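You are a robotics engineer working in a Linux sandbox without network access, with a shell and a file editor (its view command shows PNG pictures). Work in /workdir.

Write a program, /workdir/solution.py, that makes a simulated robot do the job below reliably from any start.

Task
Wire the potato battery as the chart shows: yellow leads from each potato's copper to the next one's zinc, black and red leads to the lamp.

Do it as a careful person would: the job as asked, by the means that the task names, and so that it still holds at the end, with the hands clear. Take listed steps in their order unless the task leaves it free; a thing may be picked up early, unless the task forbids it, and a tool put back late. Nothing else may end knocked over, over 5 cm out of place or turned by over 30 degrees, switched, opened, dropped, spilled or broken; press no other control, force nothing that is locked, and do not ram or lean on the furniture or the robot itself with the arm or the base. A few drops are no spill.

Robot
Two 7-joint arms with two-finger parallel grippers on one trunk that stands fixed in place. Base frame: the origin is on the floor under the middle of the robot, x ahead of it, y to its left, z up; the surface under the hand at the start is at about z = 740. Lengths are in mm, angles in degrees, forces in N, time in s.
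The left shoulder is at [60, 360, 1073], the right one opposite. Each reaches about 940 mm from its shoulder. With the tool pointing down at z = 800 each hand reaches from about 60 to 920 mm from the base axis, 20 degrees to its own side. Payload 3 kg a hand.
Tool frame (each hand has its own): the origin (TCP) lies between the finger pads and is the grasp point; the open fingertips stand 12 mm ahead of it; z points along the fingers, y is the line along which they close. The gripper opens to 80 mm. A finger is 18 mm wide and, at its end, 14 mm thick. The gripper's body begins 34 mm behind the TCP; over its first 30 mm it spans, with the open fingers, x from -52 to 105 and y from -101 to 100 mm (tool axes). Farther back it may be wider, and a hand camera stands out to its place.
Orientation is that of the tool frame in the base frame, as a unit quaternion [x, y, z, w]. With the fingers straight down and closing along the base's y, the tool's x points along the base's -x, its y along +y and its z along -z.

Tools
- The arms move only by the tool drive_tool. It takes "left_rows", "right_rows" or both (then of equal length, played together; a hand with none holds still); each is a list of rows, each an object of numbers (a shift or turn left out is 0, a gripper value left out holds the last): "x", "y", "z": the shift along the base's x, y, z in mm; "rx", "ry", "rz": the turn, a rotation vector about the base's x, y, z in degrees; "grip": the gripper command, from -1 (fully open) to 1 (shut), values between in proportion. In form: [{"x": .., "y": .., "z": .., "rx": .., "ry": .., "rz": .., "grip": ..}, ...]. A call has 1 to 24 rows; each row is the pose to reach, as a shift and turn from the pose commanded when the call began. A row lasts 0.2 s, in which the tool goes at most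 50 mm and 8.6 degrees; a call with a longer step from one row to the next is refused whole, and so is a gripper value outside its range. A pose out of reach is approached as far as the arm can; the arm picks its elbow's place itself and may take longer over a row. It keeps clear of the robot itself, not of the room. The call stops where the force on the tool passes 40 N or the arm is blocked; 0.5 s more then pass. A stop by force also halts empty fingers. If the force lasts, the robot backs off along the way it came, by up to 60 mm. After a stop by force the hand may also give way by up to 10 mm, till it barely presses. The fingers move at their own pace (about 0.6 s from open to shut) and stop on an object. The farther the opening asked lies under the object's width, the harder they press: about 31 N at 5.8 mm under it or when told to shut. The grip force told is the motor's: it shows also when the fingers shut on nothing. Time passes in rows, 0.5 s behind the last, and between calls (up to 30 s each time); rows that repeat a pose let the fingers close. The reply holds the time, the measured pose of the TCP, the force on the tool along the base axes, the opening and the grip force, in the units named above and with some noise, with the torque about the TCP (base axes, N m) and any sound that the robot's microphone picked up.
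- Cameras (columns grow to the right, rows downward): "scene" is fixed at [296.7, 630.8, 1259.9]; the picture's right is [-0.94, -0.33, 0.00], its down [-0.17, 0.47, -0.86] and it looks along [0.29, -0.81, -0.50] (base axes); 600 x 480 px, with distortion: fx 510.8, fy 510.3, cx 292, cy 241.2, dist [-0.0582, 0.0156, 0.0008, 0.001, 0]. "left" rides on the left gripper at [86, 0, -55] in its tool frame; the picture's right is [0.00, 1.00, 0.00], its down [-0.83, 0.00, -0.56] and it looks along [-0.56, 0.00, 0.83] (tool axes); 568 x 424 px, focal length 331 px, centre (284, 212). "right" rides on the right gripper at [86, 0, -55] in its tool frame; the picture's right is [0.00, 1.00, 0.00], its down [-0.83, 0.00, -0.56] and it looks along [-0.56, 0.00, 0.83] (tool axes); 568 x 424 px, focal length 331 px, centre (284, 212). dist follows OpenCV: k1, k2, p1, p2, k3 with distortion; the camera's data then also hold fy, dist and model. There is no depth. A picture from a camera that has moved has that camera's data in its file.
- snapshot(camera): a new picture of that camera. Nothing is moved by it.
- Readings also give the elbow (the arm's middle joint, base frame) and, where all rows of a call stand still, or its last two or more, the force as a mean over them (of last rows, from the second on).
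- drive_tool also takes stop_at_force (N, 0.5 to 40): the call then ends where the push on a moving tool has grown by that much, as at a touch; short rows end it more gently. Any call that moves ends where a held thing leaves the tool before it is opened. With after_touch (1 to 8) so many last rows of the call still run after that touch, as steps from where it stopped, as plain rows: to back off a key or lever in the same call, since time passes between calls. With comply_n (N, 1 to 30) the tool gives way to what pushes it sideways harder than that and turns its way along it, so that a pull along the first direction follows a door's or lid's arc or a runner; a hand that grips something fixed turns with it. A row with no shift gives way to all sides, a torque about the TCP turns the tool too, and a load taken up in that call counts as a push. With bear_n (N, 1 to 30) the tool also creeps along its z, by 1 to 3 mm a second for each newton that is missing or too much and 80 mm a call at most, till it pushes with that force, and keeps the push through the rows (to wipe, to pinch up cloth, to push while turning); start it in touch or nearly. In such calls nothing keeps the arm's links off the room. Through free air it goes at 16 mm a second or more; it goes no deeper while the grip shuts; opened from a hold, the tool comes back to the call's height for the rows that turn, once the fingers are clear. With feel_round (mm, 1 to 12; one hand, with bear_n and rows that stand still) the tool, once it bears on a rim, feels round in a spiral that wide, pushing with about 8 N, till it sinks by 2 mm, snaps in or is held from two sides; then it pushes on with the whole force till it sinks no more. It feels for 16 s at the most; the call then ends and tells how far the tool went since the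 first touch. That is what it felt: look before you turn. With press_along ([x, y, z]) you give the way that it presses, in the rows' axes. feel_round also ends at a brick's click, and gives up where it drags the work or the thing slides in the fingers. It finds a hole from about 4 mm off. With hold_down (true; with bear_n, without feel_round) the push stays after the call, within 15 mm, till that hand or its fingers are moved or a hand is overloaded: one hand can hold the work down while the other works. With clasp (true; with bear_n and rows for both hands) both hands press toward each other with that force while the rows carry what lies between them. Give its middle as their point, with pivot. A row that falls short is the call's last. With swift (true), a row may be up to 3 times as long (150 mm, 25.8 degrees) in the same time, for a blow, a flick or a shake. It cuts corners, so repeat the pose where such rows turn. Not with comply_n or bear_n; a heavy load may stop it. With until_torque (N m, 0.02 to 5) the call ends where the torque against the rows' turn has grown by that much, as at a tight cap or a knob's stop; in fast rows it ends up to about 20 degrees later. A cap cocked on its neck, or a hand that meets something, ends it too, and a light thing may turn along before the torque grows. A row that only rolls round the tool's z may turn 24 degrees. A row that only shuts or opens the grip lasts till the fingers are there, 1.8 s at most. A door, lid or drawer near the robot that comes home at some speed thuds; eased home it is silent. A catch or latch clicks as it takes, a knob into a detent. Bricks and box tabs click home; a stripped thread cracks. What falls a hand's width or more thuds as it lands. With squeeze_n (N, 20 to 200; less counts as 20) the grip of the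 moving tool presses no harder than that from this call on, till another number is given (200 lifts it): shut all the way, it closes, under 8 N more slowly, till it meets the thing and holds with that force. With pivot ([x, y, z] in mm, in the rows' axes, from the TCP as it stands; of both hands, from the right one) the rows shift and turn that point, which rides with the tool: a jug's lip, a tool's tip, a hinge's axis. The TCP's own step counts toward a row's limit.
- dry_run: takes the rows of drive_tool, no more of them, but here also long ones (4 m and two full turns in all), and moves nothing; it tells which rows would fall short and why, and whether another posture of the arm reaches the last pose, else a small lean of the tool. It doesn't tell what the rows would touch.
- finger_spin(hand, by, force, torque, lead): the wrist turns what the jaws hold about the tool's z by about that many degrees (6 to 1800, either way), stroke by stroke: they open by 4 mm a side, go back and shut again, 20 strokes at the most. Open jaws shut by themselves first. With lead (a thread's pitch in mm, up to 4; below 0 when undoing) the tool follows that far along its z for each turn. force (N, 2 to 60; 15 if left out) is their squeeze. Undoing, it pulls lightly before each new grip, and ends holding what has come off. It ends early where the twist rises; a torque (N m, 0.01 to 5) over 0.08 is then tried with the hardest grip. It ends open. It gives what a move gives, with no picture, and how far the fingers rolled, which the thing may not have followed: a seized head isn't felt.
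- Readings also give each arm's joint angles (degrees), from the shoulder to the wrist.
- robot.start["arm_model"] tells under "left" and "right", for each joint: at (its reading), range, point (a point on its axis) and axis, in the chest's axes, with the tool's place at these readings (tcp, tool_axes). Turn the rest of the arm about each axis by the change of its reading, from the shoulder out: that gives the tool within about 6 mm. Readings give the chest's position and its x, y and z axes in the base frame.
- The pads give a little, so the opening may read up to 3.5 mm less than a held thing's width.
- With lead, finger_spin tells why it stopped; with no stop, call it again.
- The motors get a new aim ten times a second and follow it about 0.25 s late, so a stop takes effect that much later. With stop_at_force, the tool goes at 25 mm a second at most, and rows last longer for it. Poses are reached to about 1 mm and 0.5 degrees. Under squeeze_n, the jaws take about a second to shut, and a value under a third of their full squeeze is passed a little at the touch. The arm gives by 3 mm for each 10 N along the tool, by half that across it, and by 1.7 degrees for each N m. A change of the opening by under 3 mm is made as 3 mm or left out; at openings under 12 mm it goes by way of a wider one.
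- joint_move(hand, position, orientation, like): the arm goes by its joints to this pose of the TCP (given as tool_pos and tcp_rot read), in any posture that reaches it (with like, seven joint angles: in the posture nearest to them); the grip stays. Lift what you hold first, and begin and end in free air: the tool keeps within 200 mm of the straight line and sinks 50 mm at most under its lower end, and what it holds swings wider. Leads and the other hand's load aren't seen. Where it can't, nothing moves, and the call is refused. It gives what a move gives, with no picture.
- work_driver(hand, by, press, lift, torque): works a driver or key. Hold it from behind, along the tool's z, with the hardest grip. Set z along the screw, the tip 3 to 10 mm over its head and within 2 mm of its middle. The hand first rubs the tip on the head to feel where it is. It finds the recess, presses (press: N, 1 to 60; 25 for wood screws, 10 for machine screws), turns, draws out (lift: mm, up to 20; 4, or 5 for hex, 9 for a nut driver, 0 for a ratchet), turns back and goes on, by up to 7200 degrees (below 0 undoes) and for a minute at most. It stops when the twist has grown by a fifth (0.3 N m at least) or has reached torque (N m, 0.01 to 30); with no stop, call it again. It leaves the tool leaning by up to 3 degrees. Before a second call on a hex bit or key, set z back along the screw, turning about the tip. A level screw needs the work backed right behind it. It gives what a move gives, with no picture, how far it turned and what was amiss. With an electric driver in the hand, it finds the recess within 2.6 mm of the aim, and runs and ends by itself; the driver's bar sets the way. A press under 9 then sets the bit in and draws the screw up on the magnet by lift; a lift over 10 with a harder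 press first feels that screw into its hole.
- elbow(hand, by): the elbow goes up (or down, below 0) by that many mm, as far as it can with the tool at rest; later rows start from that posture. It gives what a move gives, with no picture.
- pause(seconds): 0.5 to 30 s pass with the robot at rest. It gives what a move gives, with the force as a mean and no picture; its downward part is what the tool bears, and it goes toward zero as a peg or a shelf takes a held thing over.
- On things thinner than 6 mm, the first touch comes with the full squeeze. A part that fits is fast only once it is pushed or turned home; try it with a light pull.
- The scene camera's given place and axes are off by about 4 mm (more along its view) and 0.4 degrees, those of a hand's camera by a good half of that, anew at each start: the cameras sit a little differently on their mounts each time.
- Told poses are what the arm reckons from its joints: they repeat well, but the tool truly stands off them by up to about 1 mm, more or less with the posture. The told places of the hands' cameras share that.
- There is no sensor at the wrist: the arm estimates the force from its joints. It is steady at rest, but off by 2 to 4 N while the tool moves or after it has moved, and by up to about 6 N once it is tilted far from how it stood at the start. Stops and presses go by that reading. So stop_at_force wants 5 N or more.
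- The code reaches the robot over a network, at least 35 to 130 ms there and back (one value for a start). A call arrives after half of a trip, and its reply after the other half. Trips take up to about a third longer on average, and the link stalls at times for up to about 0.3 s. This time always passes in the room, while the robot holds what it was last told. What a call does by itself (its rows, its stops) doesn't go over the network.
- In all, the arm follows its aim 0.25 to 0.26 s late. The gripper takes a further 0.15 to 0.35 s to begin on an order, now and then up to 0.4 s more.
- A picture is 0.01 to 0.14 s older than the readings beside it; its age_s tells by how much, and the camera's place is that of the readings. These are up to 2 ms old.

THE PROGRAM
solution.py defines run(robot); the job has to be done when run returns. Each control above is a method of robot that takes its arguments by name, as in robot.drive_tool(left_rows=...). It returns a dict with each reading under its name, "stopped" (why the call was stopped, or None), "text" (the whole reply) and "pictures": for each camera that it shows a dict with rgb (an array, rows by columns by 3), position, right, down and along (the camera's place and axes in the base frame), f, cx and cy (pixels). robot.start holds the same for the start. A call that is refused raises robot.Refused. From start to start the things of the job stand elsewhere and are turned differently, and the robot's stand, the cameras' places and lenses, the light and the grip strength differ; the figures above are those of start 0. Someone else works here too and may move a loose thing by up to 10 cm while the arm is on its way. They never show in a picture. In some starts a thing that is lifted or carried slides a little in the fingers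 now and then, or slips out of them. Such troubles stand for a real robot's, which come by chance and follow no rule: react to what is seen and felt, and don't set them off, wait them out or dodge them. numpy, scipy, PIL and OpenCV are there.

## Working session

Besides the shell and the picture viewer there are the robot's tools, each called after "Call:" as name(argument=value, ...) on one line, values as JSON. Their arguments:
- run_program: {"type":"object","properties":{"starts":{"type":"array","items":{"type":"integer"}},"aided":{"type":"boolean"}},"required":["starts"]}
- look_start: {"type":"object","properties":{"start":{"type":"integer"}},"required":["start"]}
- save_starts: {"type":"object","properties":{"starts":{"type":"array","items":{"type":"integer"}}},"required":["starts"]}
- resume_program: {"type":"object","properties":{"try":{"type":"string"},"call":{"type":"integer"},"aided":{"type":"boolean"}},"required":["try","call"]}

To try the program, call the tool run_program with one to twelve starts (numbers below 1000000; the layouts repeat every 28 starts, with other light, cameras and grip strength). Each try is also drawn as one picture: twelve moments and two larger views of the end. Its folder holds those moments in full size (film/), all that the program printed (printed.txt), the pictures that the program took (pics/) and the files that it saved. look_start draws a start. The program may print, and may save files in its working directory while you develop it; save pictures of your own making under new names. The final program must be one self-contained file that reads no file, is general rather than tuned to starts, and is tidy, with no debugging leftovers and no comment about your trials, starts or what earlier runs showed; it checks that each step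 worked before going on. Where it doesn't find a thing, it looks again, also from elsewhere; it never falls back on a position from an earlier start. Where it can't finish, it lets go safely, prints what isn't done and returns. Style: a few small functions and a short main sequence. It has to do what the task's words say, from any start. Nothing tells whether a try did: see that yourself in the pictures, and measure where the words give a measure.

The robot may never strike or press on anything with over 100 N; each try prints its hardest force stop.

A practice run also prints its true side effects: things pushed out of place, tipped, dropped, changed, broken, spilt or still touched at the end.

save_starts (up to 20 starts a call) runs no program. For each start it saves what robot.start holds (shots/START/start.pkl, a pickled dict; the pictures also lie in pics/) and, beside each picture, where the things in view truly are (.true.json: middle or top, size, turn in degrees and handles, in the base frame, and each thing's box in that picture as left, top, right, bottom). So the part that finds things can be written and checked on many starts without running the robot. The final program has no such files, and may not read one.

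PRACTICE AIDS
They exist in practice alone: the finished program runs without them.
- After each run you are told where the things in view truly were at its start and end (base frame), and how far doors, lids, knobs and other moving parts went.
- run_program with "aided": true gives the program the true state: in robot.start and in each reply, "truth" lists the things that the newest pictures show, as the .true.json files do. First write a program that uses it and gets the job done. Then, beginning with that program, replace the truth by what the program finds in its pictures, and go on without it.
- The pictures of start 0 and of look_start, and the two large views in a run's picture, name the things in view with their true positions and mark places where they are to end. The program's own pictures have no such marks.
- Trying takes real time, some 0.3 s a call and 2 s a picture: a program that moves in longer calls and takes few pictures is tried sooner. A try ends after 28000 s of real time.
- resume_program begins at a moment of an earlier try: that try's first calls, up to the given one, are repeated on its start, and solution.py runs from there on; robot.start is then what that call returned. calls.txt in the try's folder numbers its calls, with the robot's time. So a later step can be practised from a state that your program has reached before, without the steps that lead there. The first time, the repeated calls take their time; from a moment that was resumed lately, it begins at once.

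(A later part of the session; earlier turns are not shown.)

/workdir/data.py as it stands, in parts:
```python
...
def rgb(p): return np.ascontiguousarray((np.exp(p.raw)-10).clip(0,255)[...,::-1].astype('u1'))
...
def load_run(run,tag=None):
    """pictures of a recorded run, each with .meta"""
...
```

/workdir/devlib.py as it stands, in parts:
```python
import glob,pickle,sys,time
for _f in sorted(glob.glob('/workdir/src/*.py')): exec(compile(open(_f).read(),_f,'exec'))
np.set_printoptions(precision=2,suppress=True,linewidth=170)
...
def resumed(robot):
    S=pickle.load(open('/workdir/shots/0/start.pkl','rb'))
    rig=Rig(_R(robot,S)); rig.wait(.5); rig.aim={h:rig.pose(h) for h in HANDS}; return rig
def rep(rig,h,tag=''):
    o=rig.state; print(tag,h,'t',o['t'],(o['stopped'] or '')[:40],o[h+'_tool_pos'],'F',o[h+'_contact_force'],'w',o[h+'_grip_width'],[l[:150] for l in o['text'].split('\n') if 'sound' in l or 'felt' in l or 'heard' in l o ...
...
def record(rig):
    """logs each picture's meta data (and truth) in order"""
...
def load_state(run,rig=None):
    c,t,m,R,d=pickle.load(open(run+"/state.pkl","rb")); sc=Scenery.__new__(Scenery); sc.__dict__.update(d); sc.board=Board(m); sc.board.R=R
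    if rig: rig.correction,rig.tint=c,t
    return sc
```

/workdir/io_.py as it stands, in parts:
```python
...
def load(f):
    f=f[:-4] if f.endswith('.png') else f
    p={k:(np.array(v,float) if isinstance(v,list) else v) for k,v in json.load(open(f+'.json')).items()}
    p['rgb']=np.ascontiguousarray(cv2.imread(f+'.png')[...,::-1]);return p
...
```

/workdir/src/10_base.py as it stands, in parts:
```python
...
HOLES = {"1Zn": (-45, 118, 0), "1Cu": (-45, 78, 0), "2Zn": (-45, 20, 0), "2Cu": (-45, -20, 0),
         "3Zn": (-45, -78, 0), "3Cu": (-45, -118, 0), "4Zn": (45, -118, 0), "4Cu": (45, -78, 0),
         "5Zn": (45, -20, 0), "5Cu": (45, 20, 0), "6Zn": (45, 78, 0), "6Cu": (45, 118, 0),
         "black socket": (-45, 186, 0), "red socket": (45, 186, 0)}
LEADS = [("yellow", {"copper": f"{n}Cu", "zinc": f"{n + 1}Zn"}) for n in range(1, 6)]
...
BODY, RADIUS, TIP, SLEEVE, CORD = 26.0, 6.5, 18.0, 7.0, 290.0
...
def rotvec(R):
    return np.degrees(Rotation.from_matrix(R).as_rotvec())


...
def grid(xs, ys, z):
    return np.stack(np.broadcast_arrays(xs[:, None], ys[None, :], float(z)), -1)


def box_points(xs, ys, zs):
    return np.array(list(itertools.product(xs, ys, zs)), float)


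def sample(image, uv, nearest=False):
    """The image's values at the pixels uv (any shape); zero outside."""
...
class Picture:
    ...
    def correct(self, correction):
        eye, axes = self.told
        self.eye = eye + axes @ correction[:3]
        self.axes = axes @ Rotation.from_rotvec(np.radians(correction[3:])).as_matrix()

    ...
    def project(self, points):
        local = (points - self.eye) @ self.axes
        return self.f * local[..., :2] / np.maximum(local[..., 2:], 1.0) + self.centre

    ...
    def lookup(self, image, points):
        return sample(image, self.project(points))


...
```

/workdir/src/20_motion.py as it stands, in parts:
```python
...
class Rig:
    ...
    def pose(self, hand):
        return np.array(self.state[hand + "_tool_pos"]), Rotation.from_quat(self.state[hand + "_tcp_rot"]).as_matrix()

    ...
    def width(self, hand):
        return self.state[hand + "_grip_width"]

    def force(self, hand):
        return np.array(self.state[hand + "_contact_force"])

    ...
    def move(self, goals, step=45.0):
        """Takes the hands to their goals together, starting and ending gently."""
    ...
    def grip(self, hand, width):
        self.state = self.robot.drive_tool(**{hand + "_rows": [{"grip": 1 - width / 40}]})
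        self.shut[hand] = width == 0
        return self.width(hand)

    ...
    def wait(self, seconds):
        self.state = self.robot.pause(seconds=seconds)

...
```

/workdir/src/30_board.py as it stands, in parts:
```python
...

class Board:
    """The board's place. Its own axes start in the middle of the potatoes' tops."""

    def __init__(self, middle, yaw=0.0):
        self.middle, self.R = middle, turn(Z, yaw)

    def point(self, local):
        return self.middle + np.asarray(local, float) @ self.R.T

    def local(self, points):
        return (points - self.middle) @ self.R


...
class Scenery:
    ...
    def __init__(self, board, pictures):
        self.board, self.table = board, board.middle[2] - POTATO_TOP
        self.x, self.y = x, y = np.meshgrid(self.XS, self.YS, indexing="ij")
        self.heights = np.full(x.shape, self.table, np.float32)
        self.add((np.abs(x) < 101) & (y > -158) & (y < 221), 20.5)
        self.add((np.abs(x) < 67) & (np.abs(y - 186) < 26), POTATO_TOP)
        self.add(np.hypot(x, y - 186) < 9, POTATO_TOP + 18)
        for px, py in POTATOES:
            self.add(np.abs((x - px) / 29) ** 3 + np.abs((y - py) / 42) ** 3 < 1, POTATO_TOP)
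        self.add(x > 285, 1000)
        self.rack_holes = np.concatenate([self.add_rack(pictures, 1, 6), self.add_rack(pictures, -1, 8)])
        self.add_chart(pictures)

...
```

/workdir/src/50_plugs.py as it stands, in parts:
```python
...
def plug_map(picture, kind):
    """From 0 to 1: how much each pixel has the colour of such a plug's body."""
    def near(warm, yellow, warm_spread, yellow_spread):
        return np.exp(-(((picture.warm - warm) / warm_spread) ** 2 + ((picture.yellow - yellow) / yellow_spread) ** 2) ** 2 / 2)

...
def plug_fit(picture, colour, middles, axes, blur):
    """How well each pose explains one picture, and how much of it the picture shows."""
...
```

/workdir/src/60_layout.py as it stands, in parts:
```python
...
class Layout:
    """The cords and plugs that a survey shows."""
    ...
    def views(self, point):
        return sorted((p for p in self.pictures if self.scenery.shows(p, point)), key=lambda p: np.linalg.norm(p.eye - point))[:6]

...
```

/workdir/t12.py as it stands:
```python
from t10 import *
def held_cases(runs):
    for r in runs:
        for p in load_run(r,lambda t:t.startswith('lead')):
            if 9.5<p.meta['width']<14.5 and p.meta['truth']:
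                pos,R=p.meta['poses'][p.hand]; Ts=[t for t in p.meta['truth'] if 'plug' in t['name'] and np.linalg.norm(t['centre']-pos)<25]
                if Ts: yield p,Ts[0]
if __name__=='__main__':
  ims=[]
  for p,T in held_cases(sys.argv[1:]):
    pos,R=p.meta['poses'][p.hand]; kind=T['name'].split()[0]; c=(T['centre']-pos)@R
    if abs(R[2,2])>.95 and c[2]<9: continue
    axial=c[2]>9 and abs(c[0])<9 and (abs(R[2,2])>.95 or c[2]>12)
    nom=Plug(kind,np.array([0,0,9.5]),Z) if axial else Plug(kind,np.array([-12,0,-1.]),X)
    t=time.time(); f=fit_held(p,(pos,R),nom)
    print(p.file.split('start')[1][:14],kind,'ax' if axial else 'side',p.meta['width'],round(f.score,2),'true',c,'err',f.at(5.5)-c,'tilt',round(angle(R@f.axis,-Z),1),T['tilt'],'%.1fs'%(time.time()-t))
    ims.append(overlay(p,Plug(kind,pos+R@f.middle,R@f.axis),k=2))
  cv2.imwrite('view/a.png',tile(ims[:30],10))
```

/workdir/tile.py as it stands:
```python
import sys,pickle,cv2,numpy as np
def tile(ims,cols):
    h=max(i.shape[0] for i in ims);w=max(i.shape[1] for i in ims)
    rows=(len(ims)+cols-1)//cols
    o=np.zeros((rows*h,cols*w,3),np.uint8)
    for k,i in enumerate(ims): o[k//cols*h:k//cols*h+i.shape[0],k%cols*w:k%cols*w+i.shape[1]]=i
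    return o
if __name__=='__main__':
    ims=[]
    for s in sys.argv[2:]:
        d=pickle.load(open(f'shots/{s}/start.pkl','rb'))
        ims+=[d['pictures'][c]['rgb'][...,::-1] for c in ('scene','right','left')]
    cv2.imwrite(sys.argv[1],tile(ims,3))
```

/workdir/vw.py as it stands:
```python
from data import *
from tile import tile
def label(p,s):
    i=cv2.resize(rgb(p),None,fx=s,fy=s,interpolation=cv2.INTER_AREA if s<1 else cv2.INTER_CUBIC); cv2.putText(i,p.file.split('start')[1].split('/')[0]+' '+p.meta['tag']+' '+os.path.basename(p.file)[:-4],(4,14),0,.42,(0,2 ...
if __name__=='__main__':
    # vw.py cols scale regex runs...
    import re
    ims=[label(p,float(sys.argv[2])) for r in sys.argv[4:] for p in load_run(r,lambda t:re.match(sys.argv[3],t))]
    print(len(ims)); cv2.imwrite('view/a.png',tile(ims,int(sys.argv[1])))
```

```bash
cd /workdir; grep "" runs/018_start20/calls.txt | sed -n '104,135p' | cut -c1-150 | tr '\n' ';'
cat > solution.py <<'E'
import sys; sys.path.insert(0,'/workdir')
from devlib import *
def run(robot):
    rig=resumed(robot); sc=load_state('/workdir/runs/018_start20',rig); record(rig); rig.tag='lead'
    I,S='right','left'; rep(rig,I); rep(rig,S)
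    p0,R=rig.aim[I]
    for comply in (0,1):
      for dx in (-2,-1,0,0.5,1,1.5,2,3,4):
        rig.grip(I,24); rig.aim[I]=rig.pose(I); rig.move({I:(p0+dx*R[:,0],R)}); rig.wait(.5); f0=rig.force(I); a=rig.pose(I); s0=rig.pose(S)
        if comply: rig.state=robot.drive_tool(right_rows=[{'grip':1}]*10,comply_n=1)
        else: rig.grip(I,0)
        rig.wait(.5); w=[]
        for k in range(3): rig.wait(.5); w.append(rig.width(I))
        print(comply,dx,'at',(a[0]-p0)@R,'w',np.mean(w).round(2),rig.width(S),'dF',(rig.force(I)-f0)@R,'moved',(rig.pose(I)[0]-a[0])@R,rotvec(a[1].T@rig.pose(I)[1]).round(1),'S',(rig.pose(S)[0]-s0[0])@R)
E
```

```text
104 142.1 s drive_tool;105 142.2 s snapshot;106 143.8 s drive_tool;107 146.7 s drive_tool;108 147.5 s drive_tool;109 151.8 s drive_tool;110 151.9 s snapshot;111 153.2 s drive_tool;112 153.3 s snapshot;113 155.7 s drive_tool;114 155.8 s snapshot;115 157.8 s drive_tool;116 157.9 s snapshot;117 158.9 s drive_tool;118 159.0 s snapshot;119 160.2 s drive_tool;120 160.3 s snapshot;121 161.6 s drive_tool;122 163.0 s drive_tool;123 164.6 s drive_tool;124 165.8 s drive_tool;125 165.8 s snapshot;126 167.8 s drive_tool;127 169.8 s drive_tool;128 172.0 s drive_tool;129 173.2 s drive_tool;130 174.5 s drive_tool;131 177.6 s drive_tool;132 180.7 s drive_tool;133 181.9 s drive_tool;134 183.3 s drive_tool;135 183.4 s snapshot;
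```

Call:
resume_program(try="018_start20", call=136, aided=true)

```text
start 20: the program ran to its end; ended at 357 s after 145 calls; force stops 0; side effects: pb lead yellow02 b is still touched; picture: runs/019_start20/film.png
truly, at the start (base frame, mm): black lead middle [363.0, -62.0, 745.0]; black lamp plug middle [365.0, -84.0, 746.0], turned -17.0 degrees; zinc nail plug middle [324.0, -52.0, 746.0], turned 165.0 degrees; red lead middle [583.0, 110.0, 767.0]; red lamp plug middle [647.0, 46.0, 746.0], turned -28.0 degrees; copper strip plug middle [507.0, 65.0, 775.0], turned -94.0 degrees; yellow lead middle [384.0, 35.0, 758.0]; copper strip plug middle [333.0, 21.0, 746.0], turned 167.0 degrees; zinc nail plug middle [402.0, 15.0, 746.0], turned -95.0 degrees; yellow lead middle [405.0, -442.0, 765.0]; copper strip plug middle [311.0, -462.0, 746.0], turned 172.0 degrees; zinc nail plug middle [529.0, -397.0, 746.0], turned 84.0 degrees; yellow lead middle [352.0, -286.0, 751.0]; copper strip plug middle [325.0, -199.0, 746.0], turned -144.0 degrees; zinc nail plug middle [351.0, -296.0, 748.0], turned 38.0 degrees; yellow lead middle [697.0, -481.0, 755.0]
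truly, at the end (base frame, mm): black lead middle [363.0, -62.0, 745.0]; black lamp plug middle [365.0, -84.0, 746.0], turned -17.0 degrees; zinc nail plug middle [324.0, -52.0, 747.0], turned 165.0 degrees; red lead middle [583.0, 110.0, 767.0]; red lamp plug middle [647.0, 46.0, 746.0], turned -28.0 degrees; copper strip plug middle [507.0, 65.0, 775.0], turned -94.0 degrees; yellow lead middle [538.0, -143.0, 1135.0]; copper strip plug middle [536.0, -146.0, 958.0], turned 6.0 degrees; zinc nail plug middle [544.0, -109.0, 1264.0], turned -53.0 degrees; yellow lead middle [405.0, -442.0, 765.0]; copper strip plug middle [311.0, -462.0, 746.0], turned 172.0 degrees; yellow lead middle [352.0, -286.0, 751.0]; copper strip plug middle [325.0, -199.0, 746.0], turned -144.0 degrees; zinc nail plug middle [351.0, -296.0, 748.0], turned 38.0 degrees; yellow lead middle [697.0, -481.0, 755.0]; copper strip plug middle [715.0, -428.0, 746.0], turned 35.0 degrees
 right t 186.3  [544.6, -123.3, 1273.9] F [2.3, 1.9, -0.1] w 35.6 []
 left t 186.3  [544.5, -106.0, 1259.7] F [-0.6, 0.6, 1.9] w 11.9 []
0 -2 at [-1.28 -0.4   0.03] w 12.2 11.9 dF [0.14 0.1  0.01] moved [ 0.06 -0.    0.08] [0. 0. 0.] S [0. 0. 0.]
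0 -1 at [-1.22 -0.4   0.11] w 12.2 11.9 dF [ 0.7  -0.4  -0.72] moved [-0.05  0.3  -0.22] [0. 0. 0.] S [0.14 0.2  0.01]
0 0 at [ 0.01  0.2  -0.14] w 12.2 11.9 dF [-0.11 -1.    1.27] moved [ 0.06 -0.3   0.08] [0.1 0.1 0. ] S [0.06 0.3  0.08]
0 0.5 at [0.57 0.2  0.83] w 12.2 11.9 dF [-0.96 -1.8  -0.37] moved [ 0.  -0.4 -0. ] [0. 0. 0.] S [0.06 0.3  0.08]
0 1 at [1.2  0.   0.03] w 12.2 11.9 dF [-0.64 -1.1   0.01] moved [ 0.  -0.2 -0. ] [ 0.1 -0.1  0. ] S [0.06 0.2  0.08]
0 1.5 at [ 1.13 -0.2   0.1 ] w 12.2 11.9 dF [ 0.97  0.   -1.34] moved [ 1.06 -0.1  -0.76] [-0.4  0.   0.4] S [-0.15  0.1   0.13]
0 2 at [ 1.52 -0.1  -0.37] w 12.2 11.9 dF [-2.2  -2.1   0.02] moved [ 0.59 -0.    0.55] [-0.3 -0.3 -0.2] S [-0.   0.2  0. ]
0 3 at [ 3.08 -0.2  -0.37] w 12.2 11.9 dF [ 0.45 -1.    0.53] moved [ 0.06 -0.2   0.08] [ 0.1  0.1 -0. ] S [-0.   0.2  0. ]
0 4 at [3.56 0.4  0.66] w 12.2 11.9 dF [ 2.75 -0.2  -1.4 ] moved [ 0.47 -0.3  -0.53] [-0.3 -0.1 -0.3] S [-0.15  0.4   0.13]
1 -2 at [-2.27  0.4  -0.83] w 12.2 11.9 dF [ 0.14 -2.6   0.01] moved [ 0.06 -0.3   0.08] [ 0.2  0.  -0. ] S [-0.06  0.4  -0.08]
1 -1 at [-1.3  -0.4   0.31] w 12.2 11.9 dF [0.6  0.9  0.41] moved [ 0.24  0.   -0.33] [0. 0. 0.] S [0. 0. 0.]
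1 0 at [0.76 0.4  0.28] w 12.2 11.9 dF [0.07 1.7  0.86] moved [-0.19 -0.8  -0.23] [0. 0. 0.] S [ 0.  -0.2 -0. ]
1 0.5 at [ 0.56 -0.4   0.05] w 12.2 11.9 dF [-0.22  0.5   0.05] moved [-0.   0.1  0. ] [0. 0. 0.] S [ 0.  -0.1 -0. ]
1 1 at [ 0.56 -0.3   0.05] w 12.2 11.9 dF [ 1.38 -0.3   0.4 ] moved [-0.05  0.4  -0.22] [ 0.3 -1.1  0.1] S [0.06 0.2  0.08]
1 1.5 at [1.04 0.1  0.3 ] w 12.2 11.9 dF [ 0.1  -1.1  -0.35] moved [ 0.  -0.3 -0. ] [0. 0. 0.] S [0.06 0.2  0.08]
1 2 at [ 2.17  0.1  -0.52] w 12.2 11.9 dF [-0.82 -0.    0.43] moved [ 0.  -0.1 -0. ] [ 0.3 -0.  -0.3] S [-0.   0.1  0. ]
1 3 at [2.83 0.2  0.1 ] w 12.2 11.9 dF [ 0.66 -0.1   0.62] moved [-0.22 -0.4   0.05] [ 0.5  0.9 -0.5] S [-0.01 -0.    0.14]
1 4 at [3.69 0.1  0.04] w 12.2 11.9 dF [-0.34 -0.4   0.68] moved [ 0.12 -0.7   0.29] [-0.3  0.3 -0. ] S [-0.09 -0.2   0.2 ]
```

```bash
cd /workdir
cat > t13.py <<'E'
from vw import *
ims=[]
for r in ('0','7','20'):
    run='runs/018_start'+r; sc=load_state(run); c,t=pickle.load(open(run+'/state.pkl','rb'))[:2]
    P=load_run(run,'ready'); m=sc.board.point([0,186,0])
    for p in P: p.correct(c[p.hand])
    P=sorted([p for p in P if p.lookup(p.clear,m)>.9],key=lambda p:np.linalg.norm(p.eye-m))[:3]
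    for p in P:
        g=sc.board.point(grid(np.arange(-75,75,.3),np.arange(156,216,.3),0)); i=sample(rgb(p),p.project(g)).transpose(1,0,2).copy()
        for x in (-45,45): cv2.drawMarker(i,(int((x+75)/.3),100),(0,255,0),cv2.MARKER_CROSS,6)
        ims.append(i)
cv2.imwrite('view/a.png',tile(ims,3))
E
python t13.py
```

```text
(no output)
```

View /workdir/view/a.png

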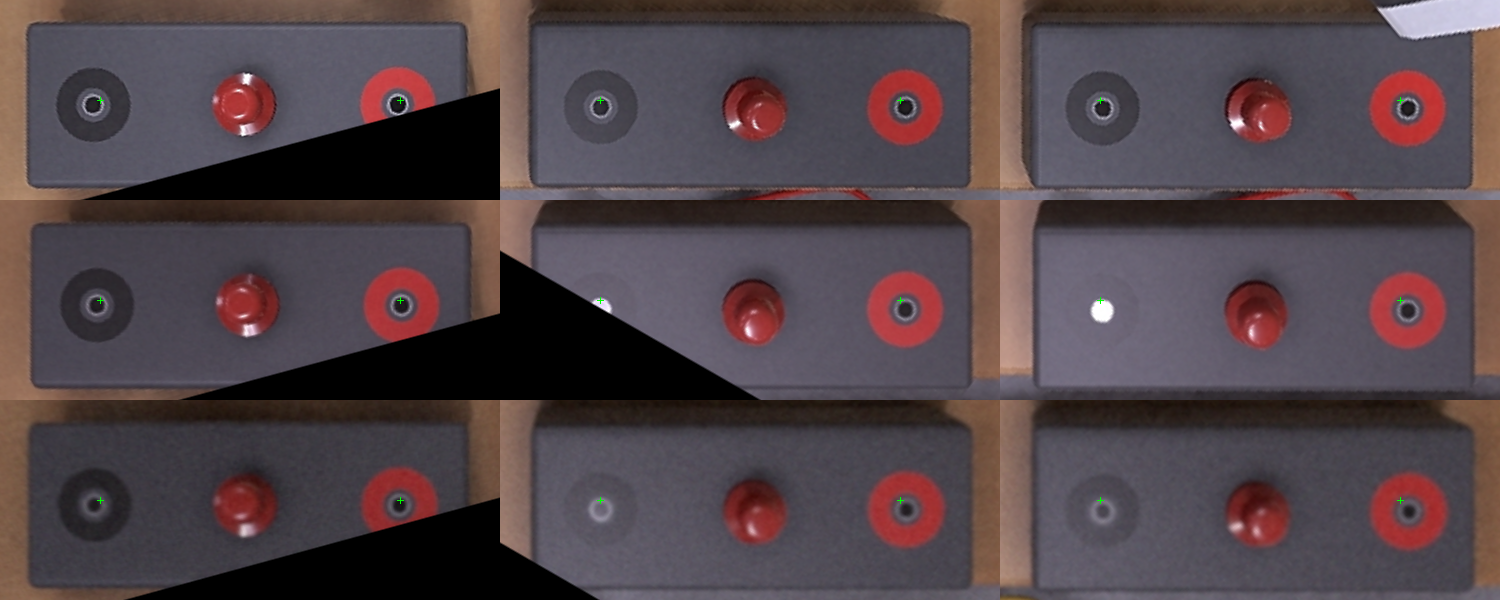

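```bash
cd /workdir; python - <<'E'
s=open('src/30_board.py').read()
new='''def find_socket(picture, near, reach):
    """The pixel of a lamp's socket within reach of a point, by its concentric rings, or None."""
    steps, bearings = np.arange(-reach, reach + 0.1, 0.25), np.radians(np.arange(0, 360, 15))
    middles = grid(steps + near[0], steps + near[1], near[2]).reshape(-1, 3)
    rings = np.arange(1.0, 5.6, 0.5)[:, None, None] * np.column_stack([np.cos(bearings), np.sin(bearings), 0 * bearings])
    light = picture.lookup(picture.light, middles[:, None, None] + rings)
    roundness = light.mean(2).var(1) / (light.var((1, 2)) + 0.002)
    return picture.project(middles[roundness.argmax()]) if roundness.max() > 0.6 else None


class Board:'''
open('src/30_board.py','w').write(s.replace('class Board:',new,1))
E
cat > t13.py <<'E'
from vw import *
for r in ('0','7','20'):
    run='runs/018_start'+r; sc=load_state(run); c,t=pickle.load(open(run+'/state.pkl','rb'))[:2]
    P=load_run(run,'ready')
    for p in P: p.correct(c[p.hand])
    for x in (-45,45):
        m=sc.board.point([x,187,1]); S=[(p,find_socket(p,m,4)) for p in P if p.lookup(p.clear,m)>.9 and np.linalg.norm(p.eye-m)<330]; n=len(S); S=[s for s in S if s[1] is not None]
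        f=optimize.least_squares(lambda q:np.concatenate([p.project(q)-u for p,u in S]),m,loss='soft_l1',f_scale=.5); print(r,n,len(S),sc.board.local(f.x),np.abs(f.fun).max().round(2))
E
python t13.py
```

```text
0 7 7 [-45.31 187.12   3.9 ] 1.17
0 9 8 [ 44.88 186.96   3.48] 1.47
7 7 6 [-44.63 187.29   3.98] 0.84
7 8 8 [ 45.32 187.38   3.66] 0.97
20 7 7 [-45.01 187.36   4.4 ] 0.79
20 9 9 [ 44.92 187.25   4.4 ] 0.87
```

```bash
cd /workdir; sed -i 's/"black socket": (-45, 186, 0), "red socket": (45, 186, 0)}/"black socket": (-45, 187.2, 4), "red socket": (45, 187.2, 4)}/' src/10_base.py
sed -i 's/self.add((np.abs(x) < 67) \& (np.abs(y - 186) < 26), POTATO_TOP)/self.add((np.abs(x) < 66) \& (np.abs(y - 187) < 25), POTATO_TOP + 4)/; s/self.add(np.hypot(x, y - 186) < 9, POTATO_TOP + 18)/self.add(np.hypot(x, y - 187) < 10, POTATO_TOP + 20)/' src/30_board.py
cat > t13.py <<'E'
from vw import *
def upright_fit(L,foot,kind):
    V=L.views(foot+BODY*Z); 
    mids=foot+box_points((-1.5,0,1.5),(-1.5,0,1.5),BODY/2+np.arange(-2,16,1.)); ax=np.tile(-Z,(len(mids),1))
    fits=np.array([plug_fit(p,plug_map(p,kind),mids,ax,1.2) for p in V]); s=fits[:,0].sum(0)/np.maximum(fits[:,1].sum(0),.7*len(V))
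    return s.max(),mids[s.argmax()]-foot-BODY/2*Z
ims=[]
for run,tag in (('018_start0','survey1'),('018_start7','survey1'),('018_start20','survey0'),('017_start20','survey0')):
    run='runs/'+run; P=load_run(run,tag)
    if not P: continue
    sc=load_state(run); L=Layout.__new__(Layout); L.pictures,L.scenery=P,sc
    print(run,[(n,round(float(s),2),d.tolist()) for c,names in LEADS for k,n in names.items() for s,d in [upright_fit(L,sc.board.point(HOLES[n]),k)] if s>.3])
    print('  racks',[(i,k,round(float(s),2),d.tolist()) for i,h in enumerate(sc.rack_holes) for k in ('copper','zinc','red','black') for s,d in [upright_fit(L,h,k)] if s>.35])
    for p in P[:0]: pass
    if '20' in run:
        T=[t for p in P for t in p.meta['truth'] if t['name'].startswith('copper') and t['centre'][2]>770][0]; print(T, sc.rack_holes[np.argmin(np.linalg.norm(sc.rack_holes-T['centre'],axis=1))])
        for p in L.views(np.array(T['centre'])): u=p.project(np.array(T['centre'])).astype(int); ims.append(cv2.resize(cv2.getRectSubPix(rgb(p),(70,70),(float(u[0]),float(u[1]))),None,fx=3,fy=3))
cv2.imwrite('view/a.png',tile(ims,6))
E
python t13.py
```

```text
runs/018_start0 [('1Cu', 0.96, [0.0, 0.0, -1.0]), ('2Zn', 0.68, [0.0, 0.0, -1.0]), ('black socket', 0.51, [0.0, -1.5, 1.0]), ('red socket', 0.38, [0.0, 0.0, -1.0])]
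  racks [(5, 'zinc', 0.4, [1.5, 1.5, 15.0]), (13, 'zinc', 0.41, [0.0, 0.0, 15.0])]
runs/018_start7 [('black socket', 0.38, [1.5, -1.5, 5.0])]
  racks [(5, 'zinc', 0.44, [1.5, 0.0, 15.0]), (13, 'zinc', 0.39, [1.5, -1.5, 13.0])]
runs/018_start20 [('black socket', 0.52, [-1.5, 0.0, 2.0]), ('red socket', 0.38, [0.0, 0.0, -1.0])]
  racks [(3, 'copper', 0.82, [0.0, 0.0, -1.0]), (3, 'red', 0.38, [0.0, 0.0, -1.0]), (5, 'zinc', 0.41, [1.5, 0.0, 14.0]), (13, 'zinc', 0.38, [0.0, 0.0, 14.0])]
{'name': 'copper strip plug', 'centre': [507.0, 65.0, 775.0], 'size': [13.0, 13.0, 51.0], 'yaw': -94.0, 'tilt': 0, 'foot_top_z': [749.0, 800.0]} [507.2   63.92 766.9 ]
runs/017_start20 [('black socket', 0.52, [0.0, 0.0, 2.0]), ('red socket', 0.38, [-1.5, 1.5, -2.0])]
  racks [(3, 'copper', 0.78, [1.5, 0.0, -1.0]), (3, 'red', 0.36, [1.5, 0.0, -1.0]), (5, 'zinc', 0.39, [1.5, 1.5, 15.0]), (13, 'zinc', 0.37, [-1.5, -1.5, 15.0])]
{'name': 'copper strip plug', 'centre': [507.0, 65.0, 775.0], 'size': [13.0, 13.0, 51.0], 'yaw': -94.0, 'tilt': 0, 'foot_top_z': [749.0, 800.0]} [505.44  63.9  767.62]
```

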